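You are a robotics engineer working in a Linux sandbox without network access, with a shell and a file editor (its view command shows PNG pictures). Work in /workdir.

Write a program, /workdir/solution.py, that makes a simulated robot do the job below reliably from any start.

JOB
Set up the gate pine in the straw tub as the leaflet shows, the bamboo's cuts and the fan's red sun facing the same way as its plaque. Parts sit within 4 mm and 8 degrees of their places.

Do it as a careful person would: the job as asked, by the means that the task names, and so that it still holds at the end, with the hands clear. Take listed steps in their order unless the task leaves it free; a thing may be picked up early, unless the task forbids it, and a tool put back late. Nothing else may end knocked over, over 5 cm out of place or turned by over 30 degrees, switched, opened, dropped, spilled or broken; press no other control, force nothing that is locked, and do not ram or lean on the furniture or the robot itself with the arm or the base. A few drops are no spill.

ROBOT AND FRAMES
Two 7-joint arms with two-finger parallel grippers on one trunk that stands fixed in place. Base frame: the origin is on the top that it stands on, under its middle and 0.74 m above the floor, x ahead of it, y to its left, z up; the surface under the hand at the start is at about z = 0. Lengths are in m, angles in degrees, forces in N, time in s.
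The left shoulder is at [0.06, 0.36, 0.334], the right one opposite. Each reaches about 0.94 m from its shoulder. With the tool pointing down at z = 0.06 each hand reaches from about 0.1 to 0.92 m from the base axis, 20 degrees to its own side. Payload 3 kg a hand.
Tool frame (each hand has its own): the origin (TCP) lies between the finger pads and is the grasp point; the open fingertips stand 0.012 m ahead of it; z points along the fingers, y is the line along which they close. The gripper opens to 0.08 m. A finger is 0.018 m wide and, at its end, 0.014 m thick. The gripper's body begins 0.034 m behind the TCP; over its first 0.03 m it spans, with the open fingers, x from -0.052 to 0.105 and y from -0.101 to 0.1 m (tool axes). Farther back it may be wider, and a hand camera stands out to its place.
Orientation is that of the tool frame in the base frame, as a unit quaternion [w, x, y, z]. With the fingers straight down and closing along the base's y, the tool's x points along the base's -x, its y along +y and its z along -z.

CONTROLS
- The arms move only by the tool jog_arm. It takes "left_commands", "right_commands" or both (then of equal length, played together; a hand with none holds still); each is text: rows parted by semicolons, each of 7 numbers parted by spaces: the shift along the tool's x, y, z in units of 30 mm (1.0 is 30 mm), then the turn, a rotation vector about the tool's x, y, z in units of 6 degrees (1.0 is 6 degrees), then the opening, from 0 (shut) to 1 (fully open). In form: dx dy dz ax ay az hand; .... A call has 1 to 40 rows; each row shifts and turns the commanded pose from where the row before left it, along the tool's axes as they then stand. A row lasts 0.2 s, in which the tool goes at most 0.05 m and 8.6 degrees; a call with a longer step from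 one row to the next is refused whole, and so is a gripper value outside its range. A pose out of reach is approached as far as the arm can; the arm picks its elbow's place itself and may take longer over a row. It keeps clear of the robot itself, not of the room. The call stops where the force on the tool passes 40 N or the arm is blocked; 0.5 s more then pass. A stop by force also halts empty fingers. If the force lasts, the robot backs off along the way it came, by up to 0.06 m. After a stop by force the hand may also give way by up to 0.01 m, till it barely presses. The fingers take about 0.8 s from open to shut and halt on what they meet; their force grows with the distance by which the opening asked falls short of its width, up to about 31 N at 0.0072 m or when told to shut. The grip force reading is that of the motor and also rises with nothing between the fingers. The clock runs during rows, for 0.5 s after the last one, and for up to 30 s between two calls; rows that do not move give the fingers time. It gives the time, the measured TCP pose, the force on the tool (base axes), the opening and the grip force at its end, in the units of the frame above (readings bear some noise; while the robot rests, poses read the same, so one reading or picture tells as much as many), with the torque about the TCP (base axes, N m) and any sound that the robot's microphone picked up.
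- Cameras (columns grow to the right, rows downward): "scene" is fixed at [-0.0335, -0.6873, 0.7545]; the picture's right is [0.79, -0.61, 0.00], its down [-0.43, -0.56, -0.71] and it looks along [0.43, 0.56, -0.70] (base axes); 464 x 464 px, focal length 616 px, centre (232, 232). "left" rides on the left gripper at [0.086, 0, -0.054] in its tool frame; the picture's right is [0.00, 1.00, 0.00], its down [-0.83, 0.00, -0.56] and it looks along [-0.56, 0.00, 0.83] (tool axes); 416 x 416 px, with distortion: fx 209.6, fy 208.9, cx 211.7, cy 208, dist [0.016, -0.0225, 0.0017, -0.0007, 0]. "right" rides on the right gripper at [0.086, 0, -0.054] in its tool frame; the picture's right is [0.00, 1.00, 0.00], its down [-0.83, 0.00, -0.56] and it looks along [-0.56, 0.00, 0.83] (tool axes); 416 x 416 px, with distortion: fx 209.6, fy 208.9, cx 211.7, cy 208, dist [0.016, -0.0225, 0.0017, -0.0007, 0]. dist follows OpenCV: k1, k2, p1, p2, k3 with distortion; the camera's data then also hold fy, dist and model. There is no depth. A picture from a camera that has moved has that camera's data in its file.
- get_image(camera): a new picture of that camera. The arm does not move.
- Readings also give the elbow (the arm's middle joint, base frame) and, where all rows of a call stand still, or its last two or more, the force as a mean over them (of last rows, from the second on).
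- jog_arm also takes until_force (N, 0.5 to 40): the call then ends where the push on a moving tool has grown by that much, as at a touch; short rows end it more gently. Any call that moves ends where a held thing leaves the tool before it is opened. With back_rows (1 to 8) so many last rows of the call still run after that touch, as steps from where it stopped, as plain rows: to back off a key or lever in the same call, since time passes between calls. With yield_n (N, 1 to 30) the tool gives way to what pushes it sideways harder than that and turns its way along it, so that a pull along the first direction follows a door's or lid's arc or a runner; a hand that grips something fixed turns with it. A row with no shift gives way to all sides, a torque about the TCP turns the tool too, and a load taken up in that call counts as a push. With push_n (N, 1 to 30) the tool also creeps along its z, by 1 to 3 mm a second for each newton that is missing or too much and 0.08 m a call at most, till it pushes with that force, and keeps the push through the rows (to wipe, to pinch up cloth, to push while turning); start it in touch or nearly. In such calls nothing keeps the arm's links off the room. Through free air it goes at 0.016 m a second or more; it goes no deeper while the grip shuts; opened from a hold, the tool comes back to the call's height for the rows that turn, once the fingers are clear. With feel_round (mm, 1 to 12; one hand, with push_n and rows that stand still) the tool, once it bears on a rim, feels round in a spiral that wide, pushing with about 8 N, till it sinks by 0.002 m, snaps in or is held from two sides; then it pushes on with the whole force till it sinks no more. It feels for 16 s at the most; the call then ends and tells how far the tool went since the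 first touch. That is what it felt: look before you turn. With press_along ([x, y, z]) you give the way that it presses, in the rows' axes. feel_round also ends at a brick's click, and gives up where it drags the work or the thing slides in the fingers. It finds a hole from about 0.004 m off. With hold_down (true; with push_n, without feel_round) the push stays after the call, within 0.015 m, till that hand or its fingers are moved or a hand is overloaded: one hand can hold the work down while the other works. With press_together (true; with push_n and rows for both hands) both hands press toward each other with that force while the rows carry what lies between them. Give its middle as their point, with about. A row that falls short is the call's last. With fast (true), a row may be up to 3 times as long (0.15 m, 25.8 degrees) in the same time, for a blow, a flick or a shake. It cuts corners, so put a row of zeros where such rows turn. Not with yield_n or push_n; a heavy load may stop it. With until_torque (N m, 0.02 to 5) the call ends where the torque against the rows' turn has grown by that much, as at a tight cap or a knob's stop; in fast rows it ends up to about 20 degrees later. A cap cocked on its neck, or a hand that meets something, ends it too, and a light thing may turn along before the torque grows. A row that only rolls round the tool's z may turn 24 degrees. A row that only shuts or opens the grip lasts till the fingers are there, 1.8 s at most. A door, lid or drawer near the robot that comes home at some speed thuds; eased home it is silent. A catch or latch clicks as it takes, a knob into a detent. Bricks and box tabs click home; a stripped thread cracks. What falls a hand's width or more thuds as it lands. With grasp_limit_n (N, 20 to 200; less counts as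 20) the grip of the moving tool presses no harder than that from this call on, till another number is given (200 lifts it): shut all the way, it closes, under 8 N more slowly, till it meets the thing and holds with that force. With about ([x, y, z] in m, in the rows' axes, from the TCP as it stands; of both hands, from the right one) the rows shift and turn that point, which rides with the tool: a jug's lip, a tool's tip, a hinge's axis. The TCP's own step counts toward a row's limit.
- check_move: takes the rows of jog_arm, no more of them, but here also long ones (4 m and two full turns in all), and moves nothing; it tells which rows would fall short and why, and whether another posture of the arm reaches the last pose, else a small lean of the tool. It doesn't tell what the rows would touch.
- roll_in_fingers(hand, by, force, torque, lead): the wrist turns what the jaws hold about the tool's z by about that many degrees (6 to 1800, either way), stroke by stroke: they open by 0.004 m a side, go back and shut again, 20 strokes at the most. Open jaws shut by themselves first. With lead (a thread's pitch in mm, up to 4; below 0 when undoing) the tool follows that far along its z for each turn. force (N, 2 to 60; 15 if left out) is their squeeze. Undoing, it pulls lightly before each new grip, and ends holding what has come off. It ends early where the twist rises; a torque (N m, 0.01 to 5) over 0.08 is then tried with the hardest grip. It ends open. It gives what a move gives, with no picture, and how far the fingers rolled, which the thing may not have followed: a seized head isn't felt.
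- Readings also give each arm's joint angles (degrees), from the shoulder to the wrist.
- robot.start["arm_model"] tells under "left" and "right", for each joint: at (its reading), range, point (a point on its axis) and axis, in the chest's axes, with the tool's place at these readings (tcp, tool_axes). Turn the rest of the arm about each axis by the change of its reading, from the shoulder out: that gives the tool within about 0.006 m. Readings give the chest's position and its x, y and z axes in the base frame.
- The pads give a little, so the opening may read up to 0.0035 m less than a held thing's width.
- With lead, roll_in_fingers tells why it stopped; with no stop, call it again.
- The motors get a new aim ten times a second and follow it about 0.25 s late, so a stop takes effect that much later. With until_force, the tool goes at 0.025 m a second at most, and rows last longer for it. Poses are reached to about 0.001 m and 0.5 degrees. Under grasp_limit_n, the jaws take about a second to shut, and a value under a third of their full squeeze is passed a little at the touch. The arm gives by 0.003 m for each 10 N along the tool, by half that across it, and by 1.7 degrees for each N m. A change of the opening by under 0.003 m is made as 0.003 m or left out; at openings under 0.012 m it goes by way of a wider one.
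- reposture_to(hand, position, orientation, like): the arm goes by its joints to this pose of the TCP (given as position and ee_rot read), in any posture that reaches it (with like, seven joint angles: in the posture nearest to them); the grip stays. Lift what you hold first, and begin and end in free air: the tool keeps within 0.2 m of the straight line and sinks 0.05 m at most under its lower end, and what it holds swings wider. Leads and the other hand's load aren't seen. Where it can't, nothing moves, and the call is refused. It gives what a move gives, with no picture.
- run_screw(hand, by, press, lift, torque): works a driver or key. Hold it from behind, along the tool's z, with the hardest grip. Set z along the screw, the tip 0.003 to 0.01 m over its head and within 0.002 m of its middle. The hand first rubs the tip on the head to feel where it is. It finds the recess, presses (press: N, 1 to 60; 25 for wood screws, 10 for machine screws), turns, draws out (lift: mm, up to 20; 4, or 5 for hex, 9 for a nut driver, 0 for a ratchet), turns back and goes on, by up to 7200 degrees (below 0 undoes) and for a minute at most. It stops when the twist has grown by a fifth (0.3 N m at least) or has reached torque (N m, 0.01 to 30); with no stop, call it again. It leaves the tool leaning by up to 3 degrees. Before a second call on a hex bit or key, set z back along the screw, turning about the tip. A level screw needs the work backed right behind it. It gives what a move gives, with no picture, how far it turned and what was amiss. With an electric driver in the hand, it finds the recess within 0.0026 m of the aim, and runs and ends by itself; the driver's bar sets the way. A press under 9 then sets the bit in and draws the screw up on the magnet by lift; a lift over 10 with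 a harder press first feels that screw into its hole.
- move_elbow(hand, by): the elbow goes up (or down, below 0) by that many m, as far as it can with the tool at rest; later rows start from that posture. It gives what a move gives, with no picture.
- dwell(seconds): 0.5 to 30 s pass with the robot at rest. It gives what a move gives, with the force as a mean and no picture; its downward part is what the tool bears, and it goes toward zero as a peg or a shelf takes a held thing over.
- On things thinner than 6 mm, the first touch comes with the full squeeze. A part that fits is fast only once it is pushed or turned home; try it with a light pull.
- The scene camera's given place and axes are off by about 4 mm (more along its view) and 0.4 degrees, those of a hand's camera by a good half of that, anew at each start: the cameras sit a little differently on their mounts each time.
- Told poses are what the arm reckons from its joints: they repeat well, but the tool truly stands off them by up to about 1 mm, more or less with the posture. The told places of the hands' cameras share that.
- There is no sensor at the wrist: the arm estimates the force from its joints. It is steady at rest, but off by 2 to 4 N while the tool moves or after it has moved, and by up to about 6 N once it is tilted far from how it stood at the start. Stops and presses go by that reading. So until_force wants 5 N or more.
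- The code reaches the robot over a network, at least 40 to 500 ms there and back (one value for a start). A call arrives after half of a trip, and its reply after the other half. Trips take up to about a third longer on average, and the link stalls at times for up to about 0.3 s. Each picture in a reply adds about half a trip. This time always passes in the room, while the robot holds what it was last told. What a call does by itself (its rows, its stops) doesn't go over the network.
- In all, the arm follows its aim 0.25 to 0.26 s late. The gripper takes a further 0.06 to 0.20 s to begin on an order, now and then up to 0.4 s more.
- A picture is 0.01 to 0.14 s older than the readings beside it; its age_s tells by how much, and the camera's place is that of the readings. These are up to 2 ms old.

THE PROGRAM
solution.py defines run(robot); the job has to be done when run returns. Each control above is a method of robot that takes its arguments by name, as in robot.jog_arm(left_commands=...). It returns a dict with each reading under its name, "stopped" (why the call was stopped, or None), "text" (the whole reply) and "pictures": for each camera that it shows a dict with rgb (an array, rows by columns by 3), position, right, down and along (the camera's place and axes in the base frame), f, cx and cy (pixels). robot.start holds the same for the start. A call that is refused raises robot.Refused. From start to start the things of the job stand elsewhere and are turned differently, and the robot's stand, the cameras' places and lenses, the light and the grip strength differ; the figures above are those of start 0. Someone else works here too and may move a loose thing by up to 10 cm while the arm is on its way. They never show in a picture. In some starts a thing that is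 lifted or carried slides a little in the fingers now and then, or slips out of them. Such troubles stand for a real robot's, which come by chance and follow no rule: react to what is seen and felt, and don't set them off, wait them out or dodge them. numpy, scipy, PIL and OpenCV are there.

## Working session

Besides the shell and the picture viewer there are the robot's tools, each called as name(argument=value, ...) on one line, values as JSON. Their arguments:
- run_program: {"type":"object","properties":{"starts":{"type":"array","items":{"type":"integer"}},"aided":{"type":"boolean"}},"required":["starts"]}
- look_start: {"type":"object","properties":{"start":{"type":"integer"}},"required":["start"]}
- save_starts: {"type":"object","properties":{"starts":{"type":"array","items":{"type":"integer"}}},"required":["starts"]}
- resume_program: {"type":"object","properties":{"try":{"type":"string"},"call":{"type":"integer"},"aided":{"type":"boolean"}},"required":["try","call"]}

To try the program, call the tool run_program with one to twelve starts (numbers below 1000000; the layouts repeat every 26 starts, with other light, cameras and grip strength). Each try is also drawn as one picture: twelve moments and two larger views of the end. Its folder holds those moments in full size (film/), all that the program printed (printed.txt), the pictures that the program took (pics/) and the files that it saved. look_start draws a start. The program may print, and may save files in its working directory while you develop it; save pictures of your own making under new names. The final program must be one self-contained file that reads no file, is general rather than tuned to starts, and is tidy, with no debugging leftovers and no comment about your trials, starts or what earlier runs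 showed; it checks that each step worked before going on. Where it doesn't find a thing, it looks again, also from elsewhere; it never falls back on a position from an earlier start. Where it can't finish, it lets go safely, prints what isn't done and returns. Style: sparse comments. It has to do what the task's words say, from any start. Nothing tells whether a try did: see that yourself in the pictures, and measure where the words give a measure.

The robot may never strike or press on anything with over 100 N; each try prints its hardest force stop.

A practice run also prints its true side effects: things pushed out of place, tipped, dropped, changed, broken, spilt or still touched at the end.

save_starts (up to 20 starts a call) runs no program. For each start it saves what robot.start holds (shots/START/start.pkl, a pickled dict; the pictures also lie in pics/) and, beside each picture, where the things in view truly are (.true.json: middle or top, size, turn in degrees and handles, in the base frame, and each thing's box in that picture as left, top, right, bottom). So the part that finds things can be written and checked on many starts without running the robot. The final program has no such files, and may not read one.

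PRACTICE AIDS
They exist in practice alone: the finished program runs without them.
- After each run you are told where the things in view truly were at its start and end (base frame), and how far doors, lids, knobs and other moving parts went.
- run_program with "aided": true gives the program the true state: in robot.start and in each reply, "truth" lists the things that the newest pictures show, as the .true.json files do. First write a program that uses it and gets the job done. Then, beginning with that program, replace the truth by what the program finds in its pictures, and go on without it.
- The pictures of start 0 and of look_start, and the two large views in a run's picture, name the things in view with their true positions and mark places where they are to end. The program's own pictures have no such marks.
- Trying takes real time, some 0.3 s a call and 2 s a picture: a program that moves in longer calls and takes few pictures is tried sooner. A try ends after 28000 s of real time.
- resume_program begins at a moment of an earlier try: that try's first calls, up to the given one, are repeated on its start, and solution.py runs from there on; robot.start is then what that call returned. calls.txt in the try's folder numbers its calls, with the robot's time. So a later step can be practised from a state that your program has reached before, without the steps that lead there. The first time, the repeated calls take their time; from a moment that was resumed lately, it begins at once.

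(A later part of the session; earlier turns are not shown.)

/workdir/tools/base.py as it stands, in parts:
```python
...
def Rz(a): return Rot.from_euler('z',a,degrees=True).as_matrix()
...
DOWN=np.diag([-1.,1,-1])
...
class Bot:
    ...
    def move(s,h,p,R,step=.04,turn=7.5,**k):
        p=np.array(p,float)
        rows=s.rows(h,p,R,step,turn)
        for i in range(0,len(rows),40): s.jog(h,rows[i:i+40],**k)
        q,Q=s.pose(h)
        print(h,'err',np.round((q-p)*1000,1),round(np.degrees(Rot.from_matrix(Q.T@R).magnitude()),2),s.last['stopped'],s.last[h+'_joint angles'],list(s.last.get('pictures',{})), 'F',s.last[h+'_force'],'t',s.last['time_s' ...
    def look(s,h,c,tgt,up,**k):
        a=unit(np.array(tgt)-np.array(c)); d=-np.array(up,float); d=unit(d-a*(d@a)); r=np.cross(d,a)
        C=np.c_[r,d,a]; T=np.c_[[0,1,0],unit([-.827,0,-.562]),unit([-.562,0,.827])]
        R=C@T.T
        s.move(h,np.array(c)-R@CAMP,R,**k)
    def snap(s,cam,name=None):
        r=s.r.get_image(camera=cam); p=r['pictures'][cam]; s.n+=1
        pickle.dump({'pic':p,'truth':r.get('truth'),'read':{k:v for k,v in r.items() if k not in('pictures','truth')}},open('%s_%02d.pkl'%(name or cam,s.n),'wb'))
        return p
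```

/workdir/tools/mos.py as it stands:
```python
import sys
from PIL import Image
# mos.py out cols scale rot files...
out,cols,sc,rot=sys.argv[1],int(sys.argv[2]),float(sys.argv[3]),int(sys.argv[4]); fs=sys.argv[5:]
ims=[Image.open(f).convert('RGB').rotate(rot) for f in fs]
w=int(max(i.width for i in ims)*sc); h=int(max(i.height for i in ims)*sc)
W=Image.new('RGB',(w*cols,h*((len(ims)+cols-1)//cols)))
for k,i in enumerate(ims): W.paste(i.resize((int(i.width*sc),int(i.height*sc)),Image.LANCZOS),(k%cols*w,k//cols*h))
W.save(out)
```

View /workdir/view/a.png

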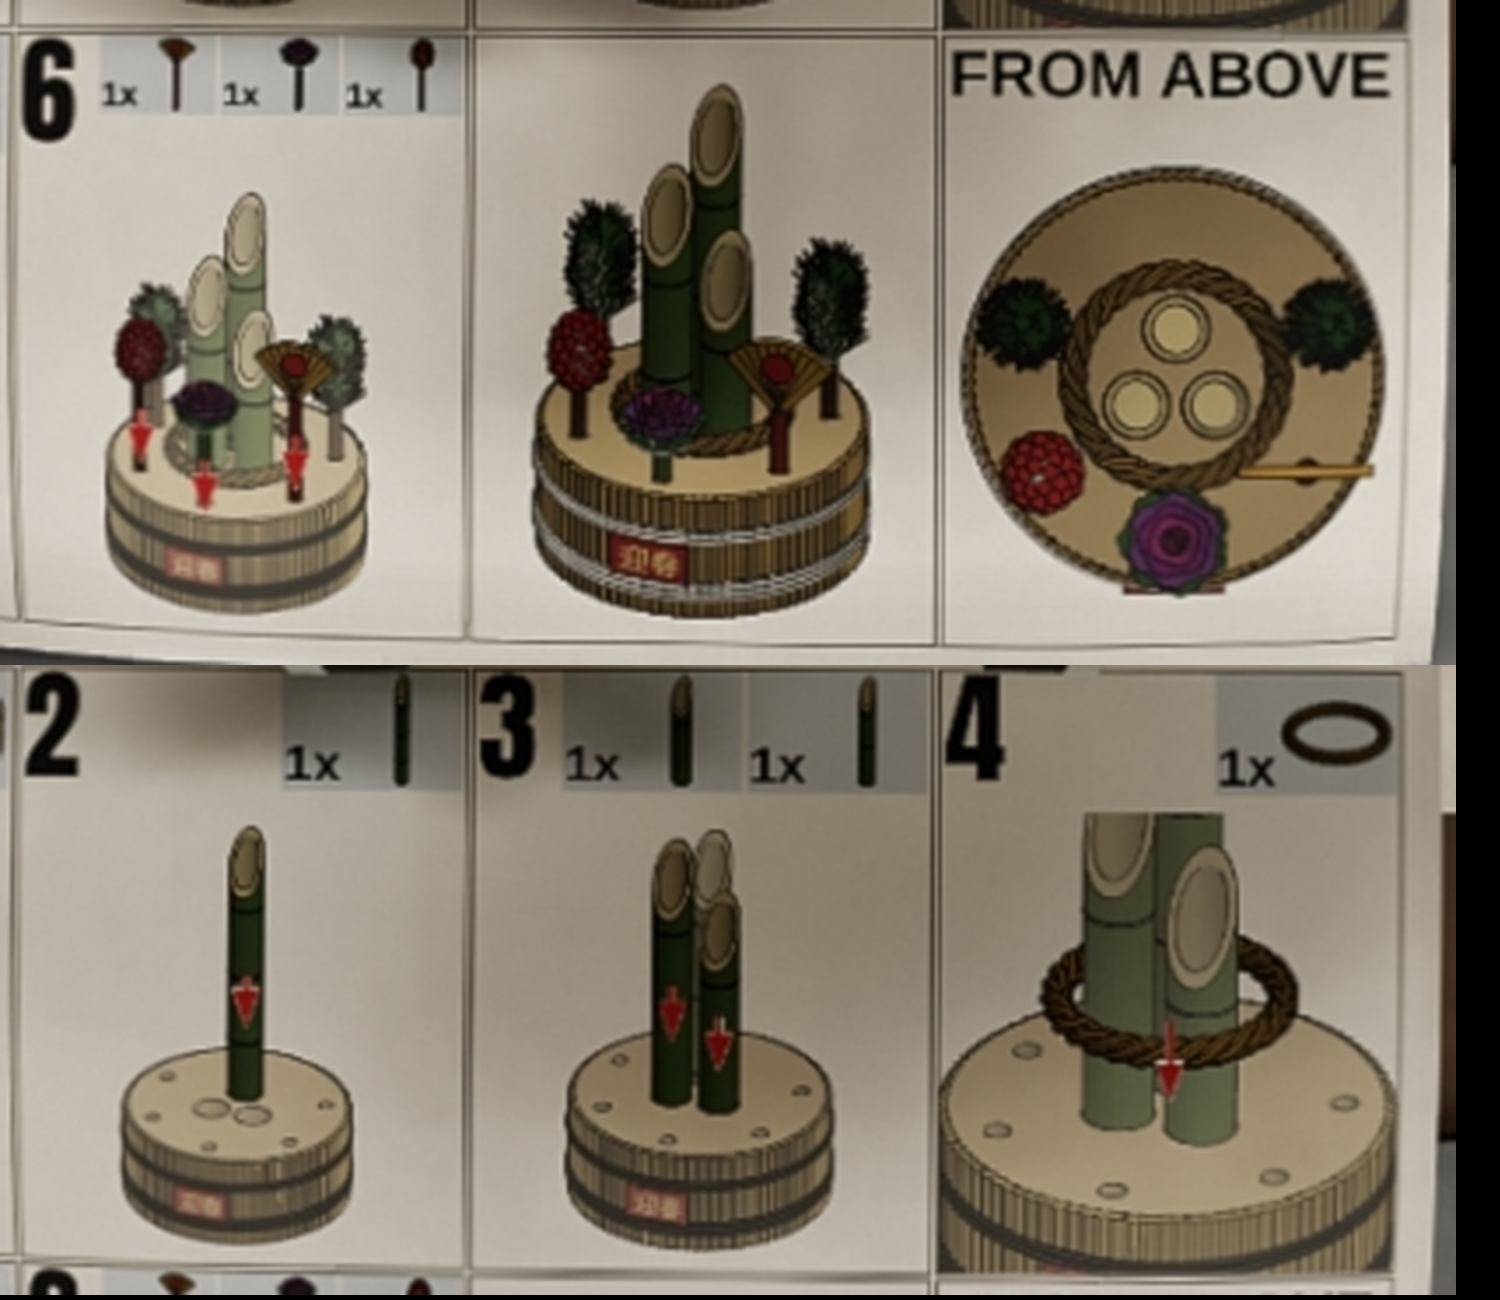

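View /workdir/view/b.png

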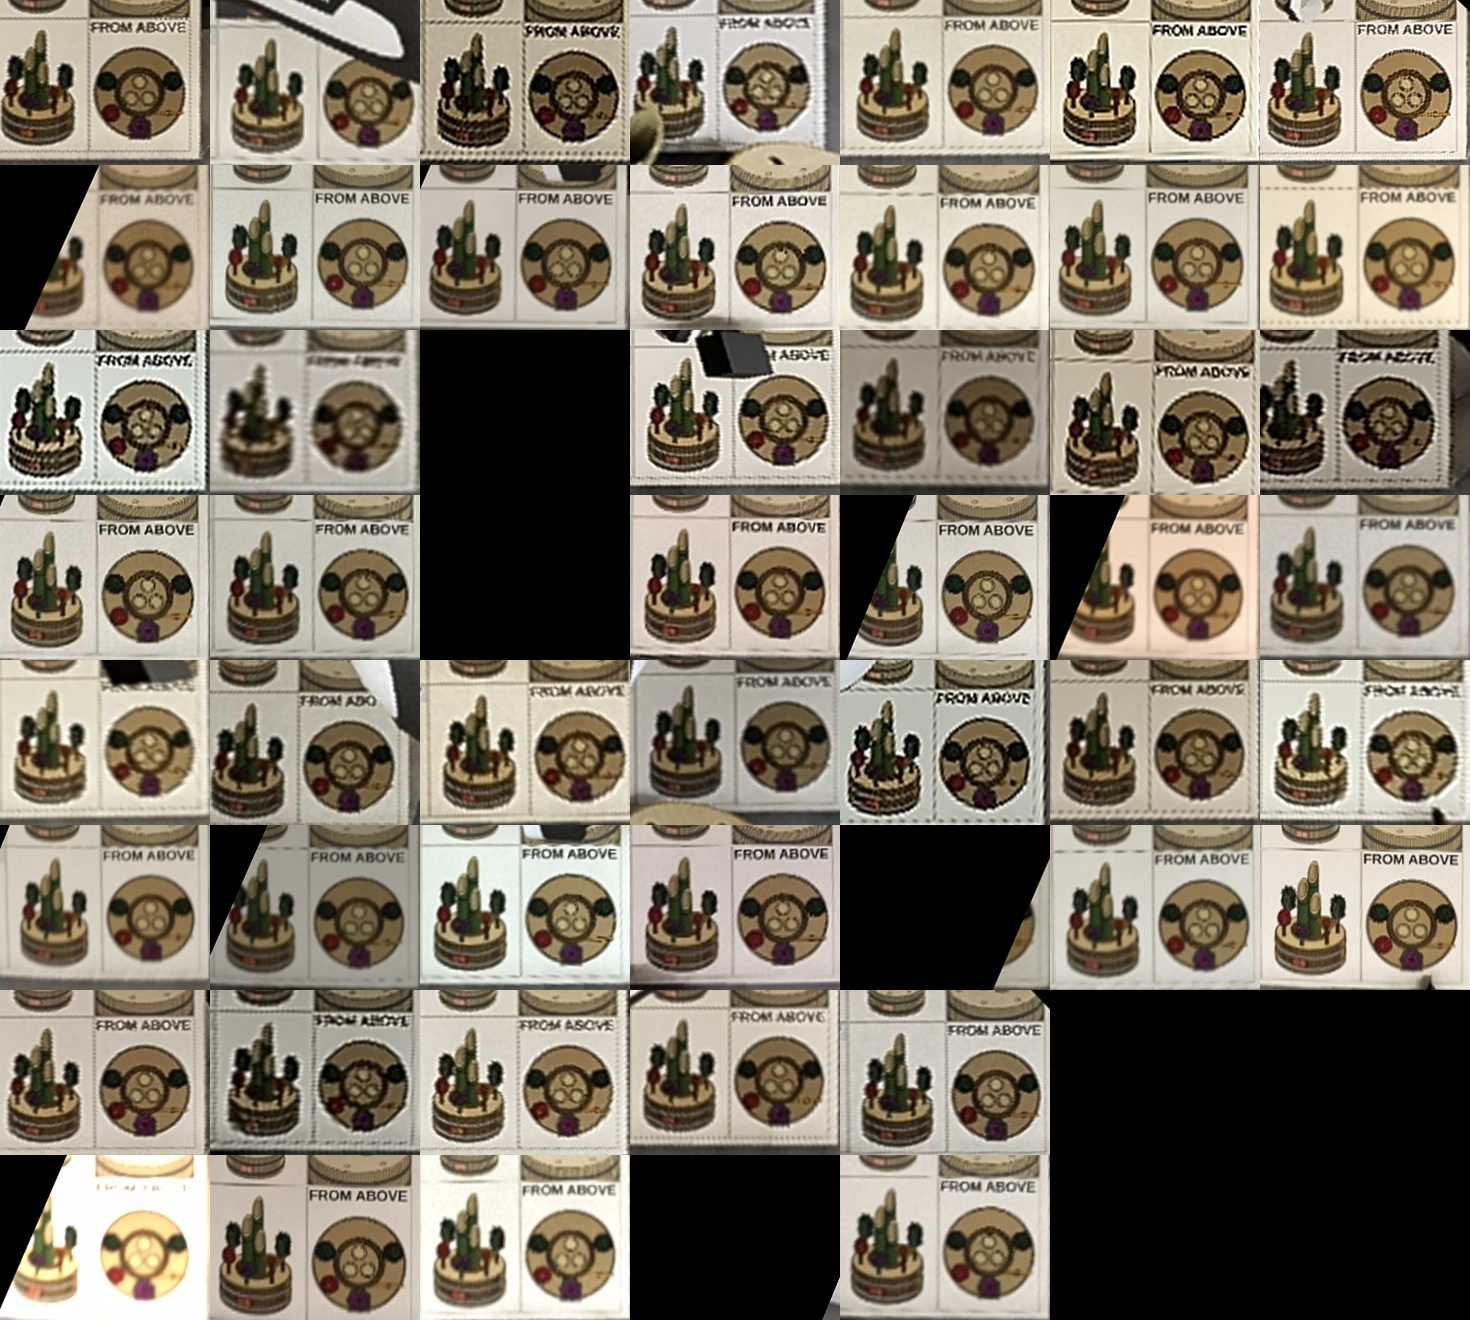

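View /workdir/runs/004_start2/film.png

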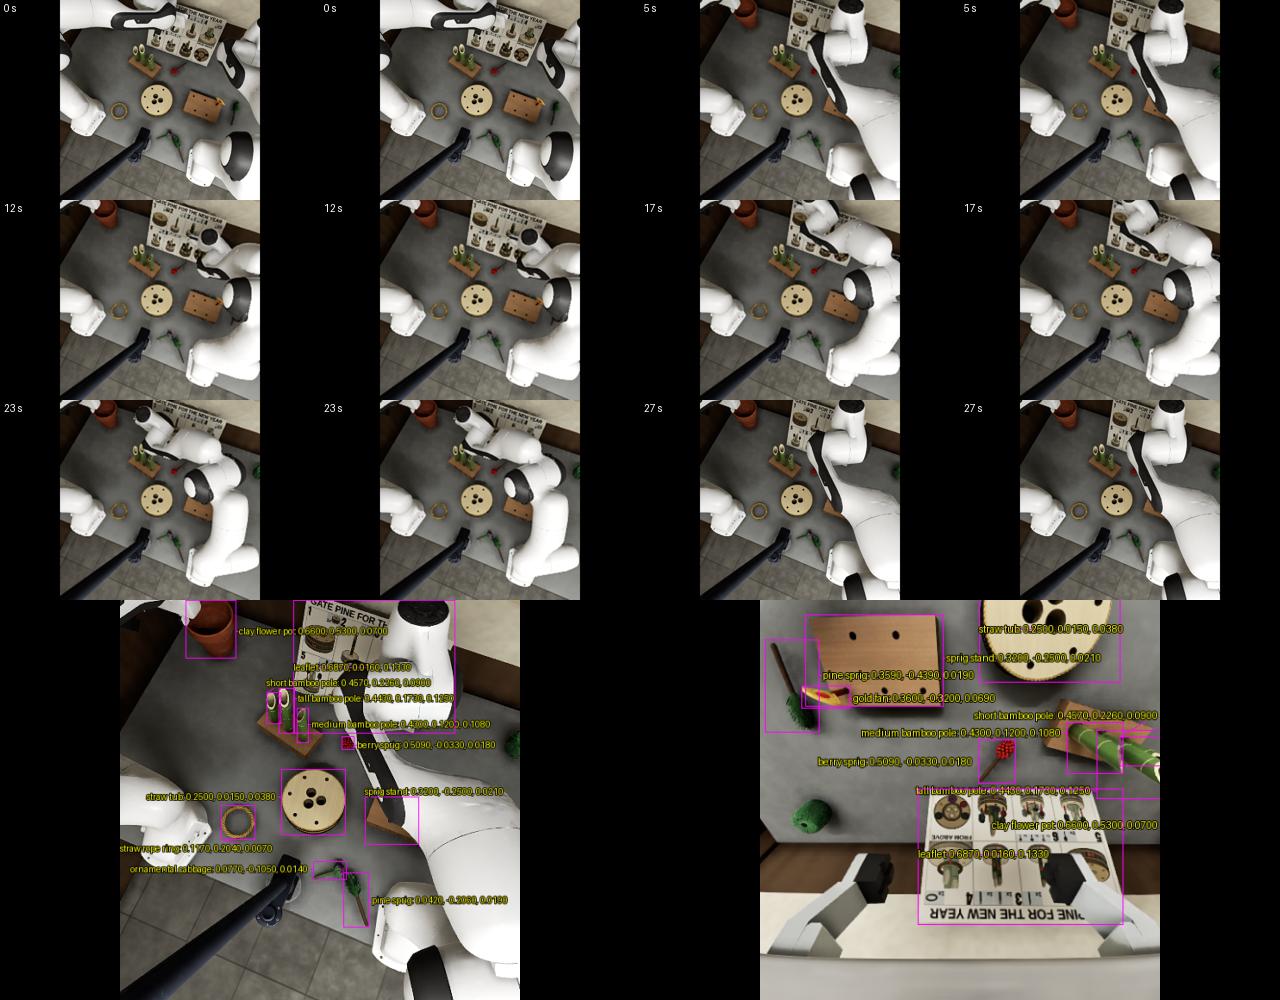

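```bash
cd /workdir; cat tools/base.py > solution.py; cat >> solution.py <<'E'

def run(robot):
    b=Bot(robot)
    T={}
    for t in robot.start['truth']: T.setdefault(t['name'],[]).append(t)
    C=lambda n,i=0:np.array(T[n][i]['centre'])
    b.move('right',[.45,-.45,.4],DOWN)
    b.move('left',[.40,.2,.4],DOWN)
    tub=C('straw tub'); tub[2]=.075
    up=[-1,0,0]
    b.look('left',tub+[0,0,.25],tub,up); b.snap('left','tub')
    b.look('left',tub+[0,0,.16],tub,up); b.snap('left','tub')
    b.look('left',tub+[-.07,0.05,.16],tub,up); b.snap('left','tub')
    b.look('left',tub+[-.07,-0.05,.16],tub,up); b.snap('left','tub')
    b.move('left',[.40,.2,.4],DOWN)
    p=C('tall bamboo pole'); p[2]=.18
    b.look('left',p+[0,0,.22],p,up); b.snap('left','pole')
    b.look('left',p+[-.12,0,.16],p,up); b.snap('left','pole')
    b.look('left',p+[-.2,0,.1],p+[0,0,-.03],[-1,0,-1]); b.snap('left','pole')
    b.move('left',[.35,.2,.4],DOWN)
    p=C('straw rope ring')
    b.look('left',p+[0.02,0,.17],p,up); b.snap('left','ring')
    b.move('left',[.35,.3,.4],DOWN)
    b.move('left',[.45,.45,.4],DOWN)
    b.move('right',[.40,-.2,.4],DOWN)
    for n,i in (('berry sprig',0),('pine sprig',0),('pine sprig',1),('ornamental cabbage',0)):
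        p=C(n,i)
        b.move('right',[max(p[0],.25),p[1],.3],DOWN)
        b.look('right',p+[-.03,0,.17],p,up); b.snap('right',n.split()[0])
        b.move('right',[max(p[0],.25),p[1],.3],DOWN)
    p=C('gold fan'); p[2]=.1
    b.look('right',p+[0,0,.17],p,up); b.snap('right','fan')
    b.look('right',p+[-.12,0,.1],p,up); b.snap('right','fan')
    b.move('right',[.40,-.2,.4],DOWN)
    b.move('right',[.45,-.1,.35],DOWN)
    g=np.array([.45,-.1,.45])
    b.look('left',g+[0,.33,.05],g,[0,0,-1]); b.snap('left','hand')
    b.move('right',[.45,-.1,.35],Rz(90)@DOWN); b.snap('left','hand')
    b.move('right',[.45,-.1,.35],Rz(0)@DOWN)
    b.move('right',[.45,-.1,.35],Rz(-90)@DOWN); b.snap('left','hand')
E
```

```text
(no output)
```

run_program(starts=[1], aided=true)

```text
start 1: the program ran to its end; ended at 76 s after 52 calls; force stops 0; side effects: none; picture: runs/005_start1/film.png
truly, at the start (base frame, m): straw tub middle [0.256, 0.101, 0.038], turned -158.0 degrees; tall bamboo pole middle [0.452, 0.352, 0.125], turned -56.0 degrees; medium bamboo pole middle [0.451, 0.297, 0.108], turned -131.0 degrees; short bamboo pole middle [0.453, 0.407, 0.09], turned -71.0 degrees; straw rope ring middle [0.264, 0.388, 0.007], turned 16.0 degrees; pine sprig middle [0.355, -0.328, 0.019], turned -82.0 degrees; pine sprig middle [0.476, 0.02, 0.019], turned 144.0 degrees; berry sprig middle [0.461, -0.178, 0.018], turned -51.0 degrees; ornamental cabbage middle [0.123, -0.139, 0.014], turned 52.0 degrees; gold fan middle [0.36, -0.22, 0.069], turned -115.0 degrees; leaflet middle [0.675, 0.029, 0.133], turned -89.0 degrees; pole stand middle [0.452, 0.352, 0.02], turned -91.0 degrees; clay flower pot middle [0.66, 0.63, 0.07], turned -90.0 degrees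; sprig stand middle [0.32, -0.15, 0.021], turned -90.0 degrees
truly, at the end (base frame, m): straw tub middle [0.256, 0.101, 0.038], turned -158.0 degrees; tall bamboo pole middle [0.451, 0.339, 0.126], turned -57.0 degrees; medium bamboo pole middle [0.451, 0.297, 0.108], turned -131.0 degrees; short bamboo pole middle [0.453, 0.407, 0.09], turned -71.0 degrees; straw rope ring middle [0.264, 0.388, 0.007], turned 16.0 degrees; pine sprig middle [0.355, -0.328, 0.019], turned -82.0 degrees; pine sprig middle [0.476, 0.02, 0.019], turned 144.0 degrees; berry sprig middle [0.461, -0.178, 0.018], turned -51.0 degrees; ornamental cabbage middle [0.123, -0.139, 0.014], turned 52.0 degrees; gold fan middle [0.36, -0.22, 0.069], turned -115.0 degrees; sprig stand middle [0.32, -0.15, 0.021], turned -90.0 degrees; leaflet middle [0.675, 0.029, 0.133], turned -89.0 degrees
36.6, -61.6, 33.6, 148.6, 28.9, 88.5, -19.9] [] F [0.4, 1.7, -1.1] t 28.1
left err [ 0.8 -0.1 -1. ] 0.56 None [-52.9, -34.3, 33.0, 136.1, 18.9, 74.9, -30.1] [] F [0.2, 1.0, -2.7] t 29.8
right err [-0.4  0.4  0.3] 0.16 None [17.4, -33.3, 6.6, 140.4, 3.7, 72.9, 21.8] [] F [1.2, -0.4, 0.0] t 32.0
right err [0.3 0.3 0.2] 0.34 None [16.2, -16.3, 7.9, 141.1, 2.8, 55.3, 22.2] [] F [-1.4, -0.9, -1.4] t 33.2
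right err [1.7 0.  0.1] 0.65 None [14.3, 19.8, 6.2, 127.2, 7.3, 55.7, 14.8] [] F [-1.1, -0.2, 0.5] t 34.9
right err [0.1 0.7 0.6] 0.41 None [16.1, -16.5, 8.1, 141.4, 3.0, 54.9, 22.4] [] F [-0.6, -0.4, -0.4] t 36.7
right err [ 0.1 -0.4 -0.4] 0.28 None [9.9, -46.1, -3.8, 163.8, -3.1, 62.1, 8.8] [] F [-0.4, 0.3, 0.1] t 38.4
right err [-0.1 -1.   0.6] 0.63 None [11.7, 2.5, -6.8, 153.3, 2.5, 48.8, 2.4] [] F [0.0, 0.4, 0.2] t 40.0
right err [-1.1 -0.1  0.3] 0.2 None [9.6, -46.4, -3.5, 163.9, -2.7, 62.3, 8.5] [] F [-0.5, -0.9, -1.2] t 41.9
right err [ 0.6  0.2 -1.2] 0.43 None [22.1, 5.0, 20.7, 117.7, -2.5, 57.7, 44.4] [] F [-0.6, -1.1, -1.3] t 44.5
right err [0.5 0.4 0.1] 0.51 None [19.5, 35.9, 19.1, 102.8, 4.1, 62.5, 34.4] [] F [-0.6, 0.7, -1.1] t 46.2
right err [-1.1  0.3  0. ] 0.41 None [22.9, 4.5, 20.0, 118.3, -2.1, 57.3, 44.2] [] F [0.2, -1.1, -2.7] t 48.0
right err [ 0.6 -0.4 -0.1] 0.43 None [33.1, -49.0, 16.0, 164.2, 13.3, 64.0, 37.6] [] F [0.2, 0.1, 0.3] t 50.1
right err [-1.7 -1.1  1.1] 0.86 None [25.8, -15.2, 38.5, 173.2, 48.4, 43.3, 19.5] [] F [0.0, 0.5, 0.2] t 51.9
right err [-0.8 -1.7  0.3] 0.47 None [18.4, -54.1, 29.9, 163.6, 25.7, 68.4, 27.4] [] F [1.2, -0.1, -1.1] t 54.0
right err [ 0.9  0.1 -0.9] 0.29 None [-1.1, 3.7, 18.6, 137.9, 9.4, 71.7, 12.1] [] F [-1.1, 1.6, -1.6] t 55.9
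right err [-0.7  0.4  0.2] 0.26 None [-19.1, -56.5, 75.0, 173.7, 75.6, 42.7, -14.6] [] F [-0.8, -0.9, -0.6] t 58.6
right err [-0.9 -0.5  0.1] 0.26 None [-36.6, -53.0, 45.9, 138.3, 35.4, 85.4, -7.9] [] F [-0.1, 0.2, -2.0] t 60.8
right err [ 0.1  0.5 -0.4] 0.16 None [-44.9, -43.4, 65.9, 128.9, 40.3, 76.4, 2.1] [] F [-0.9, -1.6, -0.8] t 62.2
left err [ 0.6 -0.2  0.4] 0.32 None [-12.7, -31.1, 19.4, 127.8, 57.6, 82.4, -94.2] [] F [3.4, 2.8, 1.8] t 65.7
right err [ 0.3 -1.1  0. ] 0.26 None [-29.2, -27.8, 56.5, 130.8, 24.9, 67.3, -76.2] [] F [0.5, -0.7, 0.4] t 69.1
right err [-0.1  0.9 -0.3] 0.16 None [-45.1, -43.7, 66.0, 128.8, 40.6, 76.5, 1.9] [] F [-0.3, -1.2, 0.6] t 72.6
right err [-0.1 -0.3  0.4] 0.26 None [-55.4, -61.8, 66.9, 126.8, 53.9, 89.7, 82.0] [] F [0.1, 0.9, -0.8] t 75.9
```

```bash
cd /workdir; head -22 runs/005_start1/printed.txt | cut -c1-150; python3 tools/mos.py view/a.png 3 1.15 0 $(ls runs/005_start1/pics/*t.png | tail -n +3 | head -9);  python3 tools/mos.py view/b.png 3 1.15 0 $(ls runs/005_start1/pics/*t.png | tail -n +12)
```

```text
right err [ 0.4 -0.7  0.1] 0.11 None [5.2, -29.5, -15.5, 136.7, -7.9, 72.1, -6.0] [] F [1.6, 1.1, 0.0] t 3.5
left err [ 0.  -0.4  0.7] 0.26 None [-3.8, -36.5, 23.9, 139.9, 14.3, 74.7, 12.0] [] F [-0.2, 3.0, -0.3] t 5.8
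left err [-0.1 -0.5  0.4] 0.17 None [2.8, -11.0, 34.2, 143.4, 25.7, 76.9, 21.9] [] F [0.0, 2.6, 0.6] t 7.8
left err [-0.2  0.4 -0.4] 0.15 None [2.9, 3.0, 35.3, 146.8, 21.9, 60.4, 22.6] [] F [0.9, 2.4, 0.5] t 9.3
left err [ 0.2 -0.2  0. ] 0.43 None [13.0, -28.4, 34.5, 170.7, 56.7, 44.8, -2.7] [] F [1.1, 0.2, -2.1] t 10.9
left err [ 0.  -0.4 -0.3] 0.67 None [-6.7, -11.3, 63.2, 149.3, 11.2, 58.0, 48.0] [] F [-0.1, 1.9, -1.2] t 12.8
left err [-1.   1.2  0.4] 0.38 None [-4.9, -37.0, 24.4, 140.2, 15.3, 74.8, 10.8] [] F [0.6, 0.3, -0.3] t 15.2
left err [0.5 0.4 0.1] 0.2 None [-15.0, 3.6, 16.2, 116.0, -0.3, 94.7, 1.6] [] F [-2.7, 1.9, -0.2] t 17.3
left err [0.3 0.5 0.4] 0.33 None [-13.6, -33.5, 15.0, 157.2, 10.3, 52.8, -6.7] [] F [1.5, 1.5, -1.1] t 19.1
left err [18.   0.4  7.1] 5.4 None [-28.8, -60.2, 38.7, 173.8, 46.4, 49.7, -29.7] [] F [1.8, 3.3, -1.9] t 20.7
left err [-0.2 -1.4 -0.7] 0.63 None [-28.6, -59.9, 41.2, 143.8, 34.2, 88.5, -5.6] [] F [-0.1, 2.9, -2.1] t 22.8
left err [-0.9 -2.2 -1. ] 0.49 None [-65.0, 17.0, 56.6, 153.0, -19.1, 61.6, 11.5] [] F [0.2, 0.4, 0.8] t 25.4
left err [-0.8  1.   0.4] 0.26 None [-36.6, -61.6, 33.6, 148.6, 28.9, 88.5, -19.9] [] F [0.4, 1.7, -1.1] t 28.1
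left err [ 0.8 -0.1 -1. ] 0.56 None [-52.9, -34.3, 33.0, 136.1, 18.9, 74.9, -30.1] [] F [0.2, 1.0, -2.7] t 29.8
right err [-0.4  0.4  0.3] 0.16 None [17.4, -33.3, 6.6, 140.4, 3.7, 72.9, 21.8] [] F [1.2, -0.4, 0.0] t 32.0
right err [0.3 0.3 0.2] 0.34 None [16.2, -16.3, 7.9, 141.1, 2.8, 55.3, 22.2] [] F [-1.4, -0.9, -1.4] t 33.2
right err [1.7 0.  0.1] 0.65 None [14.3, 19.8, 6.2, 127.2, 7.3, 55.7, 14.8] [] F [-1.1, -0.2, 0.5] t 34.9
right err [0.1 0.7 0.6] 0.41 None [16.1, -16.5, 8.1, 141.4, 3.0, 54.9, 22.4] [] F [-0.6, -0.4, -0.4] t 36.7
right err [ 0.1 -0.4 -0.4] 0.28 None [9.9, -46.1, -3.8, 163.8, -3.1, 62.1, 8.8] [] F [-0.4, 0.3, 0.1] t 38.4
right err [-0.1 -1.   0.6] 0.63 None [11.7, 2.5, -6.8, 153.3, 2.5, 48.8, 2.4] [] F [0.0, 0.4, 0.2] t 40.0
right err [-1.1 -0.1  0.3] 0.2 None [9.6, -46.4, -3.5, 163.9, -2.7, 62.3, 8.5] [] F [-0.5, -0.9, -1.2] t 41.9
right err [ 0.6  0.2 -1.2] 0.43 None [22.1, 5.0, 20.7, 117.7, -2.5, 57.7, 44.4] [] F [-0.6, -1.1, -1.3] t 44.5
```

View /workdir/view/a.png

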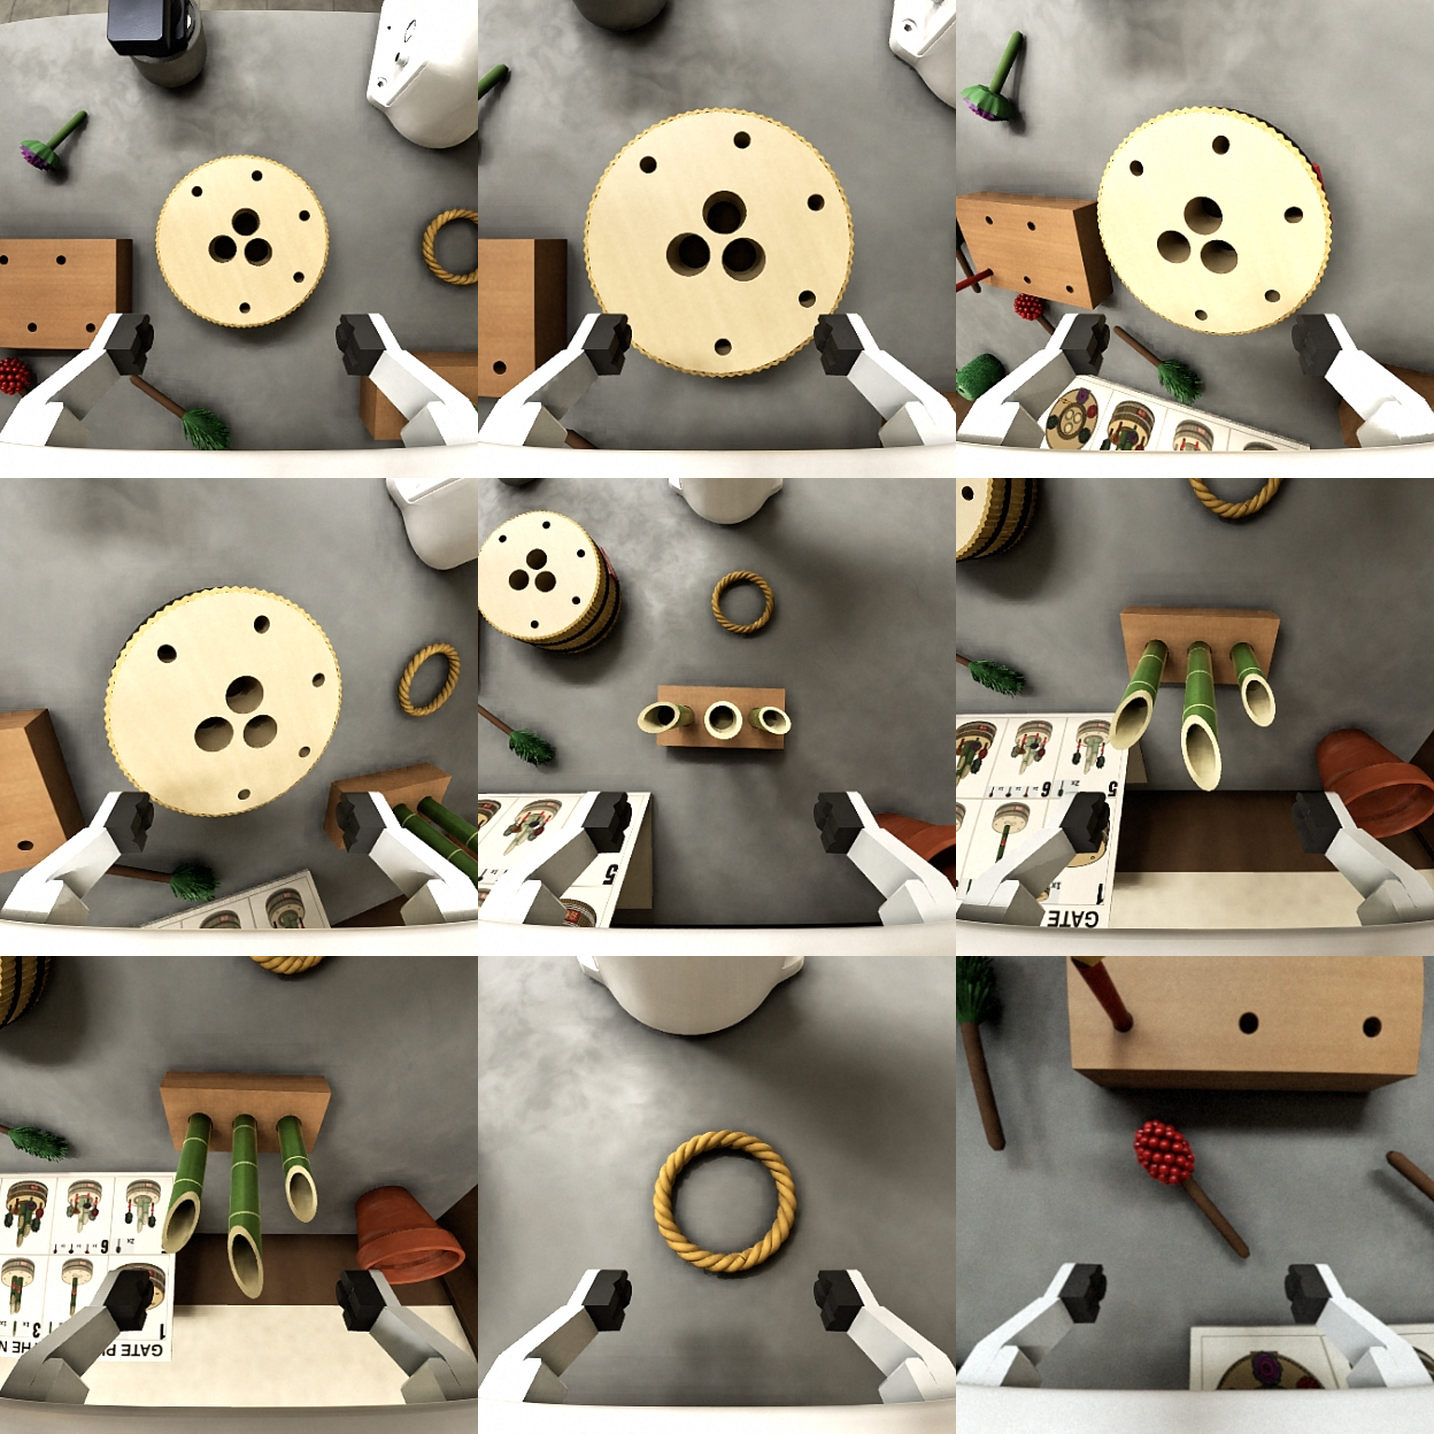

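View /workdir/view/b.png

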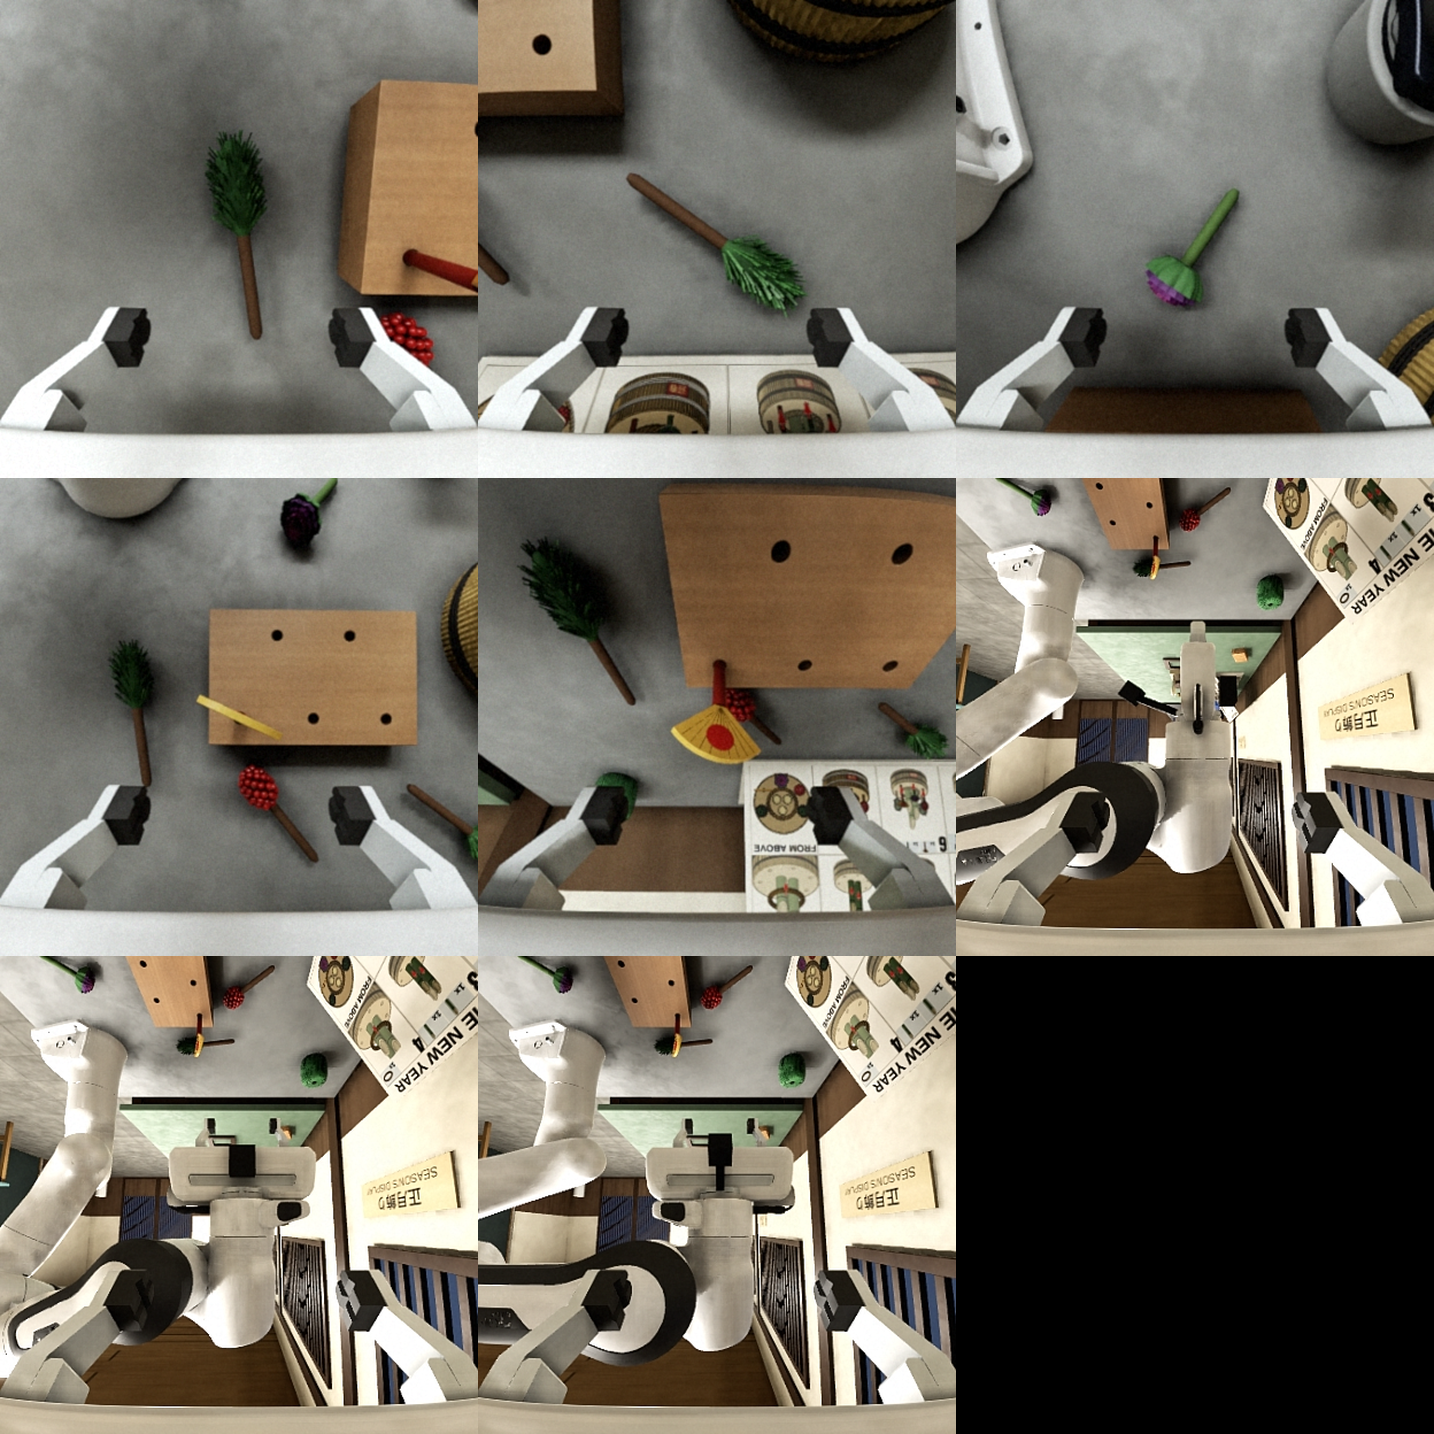

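```bash
cd /workdir; cat > tools/cam.py <<'E'
import numpy as np, cv2, pickle, glob
def K(p): return np.array([[p['f'],0,p['cx']],[0,p.get('fy',p['f']),p['cy']],[0,0,1.]])
def Rc(p): return np.c_[p['right'],p['down'],p['along']]
def proj(p,X):
    X=np.asarray(X,float); sh=X.shape[:-1]
    d=(X.reshape(-1,3)-p['position'])@Rc(p)
    return cv2.projectPoints(d,np.zeros(3),np.zeros(3),K(p),np.array(p.get('dist',[0]*5),float))[0].reshape(sh+(2,))
def rays(p,uv):
    n=cv2.undistortPoints(np.asarray(uv,float).reshape(-1,1,2),K(p),np.array(p.get('dist',[0]*5),float)).reshape(-1,2)
    return np.c_[n,np.ones(len(n))]@Rc(p).T
def onz(p,uv,z):
    d=rays(p,uv); return p['position']+d*((z-p['position'][2])/d[:,2])[:,None]
def ortho(p,o,ex,ey,w,h,res):
    u,v=np.meshgrid((np.arange(w)-w/2)*res,(np.arange(h)-h/2)*res)
    m=proj(p,np.array(o)+u[...,None]*np.array(ex)+v[...,None]*np.array(ey)).astype('f4')
    return cv2.remap(p['rgb'],m[...,0],m[...,1],cv2.INTER_CUBIC)
def grid(im,res,step=.01):
    im=im.copy(); h,w=im.shape[:2]; o=im.copy()
    for k in range(-60,61):
        x=int(round(w/2+k*step/res)); y=int(round(h/2+k*step/res)); c=(255,0,0) if k==0 else (0,255,255) if k%5==0 else (0,120,255)
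        cv2.line(o,(x,0),(x,h),c,1); cv2.line(o,(0,y),(w,y),c,1)
    return cv2.addWeighted(im,.7,o,.3,0)
def load(f): return pickle.load(open(f,'rb'))
E
cat > /tmp/m.py <<'E'
import sys; sys.path.insert(0,'tools')
from cam import *
from PIL import Image
for f in sorted(glob.glob('runs/005_start1/tub*.pkl')):
    p=load(f)['pic']; res=.0002
    a=np.radians(-158); ex=np.array([np.cos(a),np.sin(a),0]); ey=np.array([-np.sin(a),np.cos(a),0])
    im=ortho(p,[.256,.101,.075],ex,ey,1000,1000,res)
    g=im.astype(float).mean(2); m=(g<170).astype('u1')
    cs,_=cv2.findContours(m,cv2.RETR_LIST,cv2.CHAIN_APPROX_NONE)
    o=[]
    for c in cs:
        if 1000<cv2.contourArea(c)<30000:
            (x,y),(w,h),_=cv2.fitEllipse(c); x=(x-500)*res*1e3; y=(y-500)*res*1e3
            if np.hypot(x,y)<75: o.append((x,y,w*res*1e3,h*res*1e3))
    o=np.array(o); c=o[o[:,2]>20,:2].mean(0); print(f,'centre',c.round(2))
    for x,y,w,h in o: print('   r %.2f ang %.1f  d %.1f %.1f'%(np.hypot(x-c[0],y-c[1]),np.degrees(np.arctan2(y-c[1],x-c[0])),w,h))
ims=[]
fs=sorted(glob.glob('runs/005_start1/hand*.pkl'))
for f,ex,off in zip(fs,([1,0,0],[1,0,0],[1,0,0]),(0,0.03,0.03)):
    d=load(f); p=d['pic']; t=np.array(d['read']['right_position'])
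    ims.append(grid(ortho(p,t+[0,off,.15],ex,[0,0,-1],500,800,.0005),.0005))
Image.fromarray(np.hstack(ims)).save('view/a.png')
E
python3 /tmp/m.py; python3 - <<'E'
import pickle,numpy as np
for s in range(26):
    d=pickle.load(open(f'/workdir/shots/{s}/start.pkl','rb'))
    m=d['arm_model']; p=d['pictures']
    print(s,m['left']['point'][0],m['right']['point'][0],d['chest position'],[ (p[c]['f'],p[c]['cx'],p[c]['cy'],p[c]['dist'][0],p[c]['rgb'].shape[0]) for c in ('left','right')]) if s<6 or s==20 else 0
E
```

```text
runs/005_start1/tub_01.pkl centre [-0.5   4.58]
   r 70.27 ang 20.4  d 11.5 11.6
   r 70.19 ang 160.4  d 11.6 11.9
   r 22.14 ang 90.3  d 29.4 29.8
   r 20.36 ang -32.6  d 29.6 29.8
   r 20.39 ang -146.8  d 29.6 29.7
   r 70.16 ang -34.6  d 11.5 11.8
   r 70.21 ang -144.5  d 11.7 11.8
   r 70.22 ang -89.6  d 11.8 11.8
runs/005_start1/tub_02.pkl centre [-0.82  4.15]
   r 70.27 ang 20.4  d 11.6 11.7
   r 70.26 ang 160.4  d 11.5 11.6
   r 22.08 ang 90.4  d 29.4 29.7
   r 20.32 ang -32.5  d 29.5 29.6
   r 20.34 ang -146.7  d 29.4 29.7
   r 70.32 ang -34.7  d 11.6 11.7
   r 70.21 ang -144.6  d 11.5 11.7
   r 70.18 ang -89.5  d 11.6 11.7
runs/005_start1/tub_03.pkl centre [-1.58  4.46]
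   r 70.50 ang 20.5  d 11.3 11.5
   r 70.76 ang 160.5  d 11.3 11.6
   r 22.23 ang 90.3  d 28.9 29.6
   r 20.39 ang -32.6  d 29.2 29.5
   r 20.43 ang -146.6  d 29.0 29.5
   r 70.42 ang -34.7  d 11.4 11.5
   r 70.58 ang -144.5  d 11.2 11.6
   r 70.61 ang -89.7  d 11.2 11.5
runs/005_start1/tub_04.pkl centre [-1.42  4.03]
   r 70.40 ang 20.3  d 11.3 11.5
   r 70.45 ang 160.4  d 11.4 11.8
   r 22.20 ang 90.6  d 29.2 29.7
   r 20.46 ang -32.6  d 29.1 29.6
   r 20.37 ang -146.7  d 29.2 29.6
   r 70.49 ang -34.8  d 11.4 11.6
   r 70.39 ang -144.5  d 11.2 11.8
   r 70.61 ang -89.6  d 11.4 11.7
0 [0.06, 0.36, 0.0] [0.06, -0.36, 0.0] [-0.0001, -0.0, 0.3338] [(209.6, 211.7, 208.0, np.float64(0.016), 416), (209.6, 211.7, 208.0, np.float64(0.016), 416)]
1 [0.06, 0.36, 0.0] [0.06, -0.36, 0.0] [-0.0002, 0.0, 0.334] [(209.6, 211.7, 208.0, np.float64(0.016), 416), (209.6, 211.7, 208.0, np.float64(0.016), 416)]
2 [0.06, 0.36, 0.0] [0.06, -0.36, 0.0] [-0.0001, 0.0001, 0.334] [(209.6, 211.7, 208.0, np.float64(0.016), 416), (209.6, 211.7, 208.0, np.float64(0.016), 416)]
3 [0.06, 0.36, 0.0] [0.06, -0.36, 0.0] [0.0001, -0.0001, 0.3341] [(209.6, 211.7, 208.0, np.float64(0.016), 416), (209.6, 211.7, 208.0, np.float64(0.016), 416)]
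4 [0.06, 0.36, 0.0] [0.06, -0.36, 0.0] [0.0001, 0.0001, 0.3341] [(209.6, 211.7, 208.0, np.float64(0.016), 416), (209.6, 211.7, 208.0, np.float64(0.016), 416)]
5 [0.06, 0.36, 0.0] [0.06, -0.36, 0.0] [-0.0, 0.0001, 0.3338] [(209.6, 211.7, 208.0, np.float64(0.016), 416), (209.6, 211.7, 208.0, np.float64(0.016), 416)]
20 [0.06, 0.36, 0.0] [0.06, -0.36, 0.0] [0.0, -0.0002, 0.3338] [(209.6, 211.7, 208.0, np.float64(0.016), 416), (209.6, 211.7, 208.0, np.float64(0.016), 416)]Traceback (most recent call last):
  File "/tmp/m.py", line 20, in <module>
    d=load(f); p=d['pic']; t=np.array(d['read']['right_position'])
                                      ~~~~~~~~~^^^^^^^^^^^^^^^^^^
KeyError: 'right_position'
```

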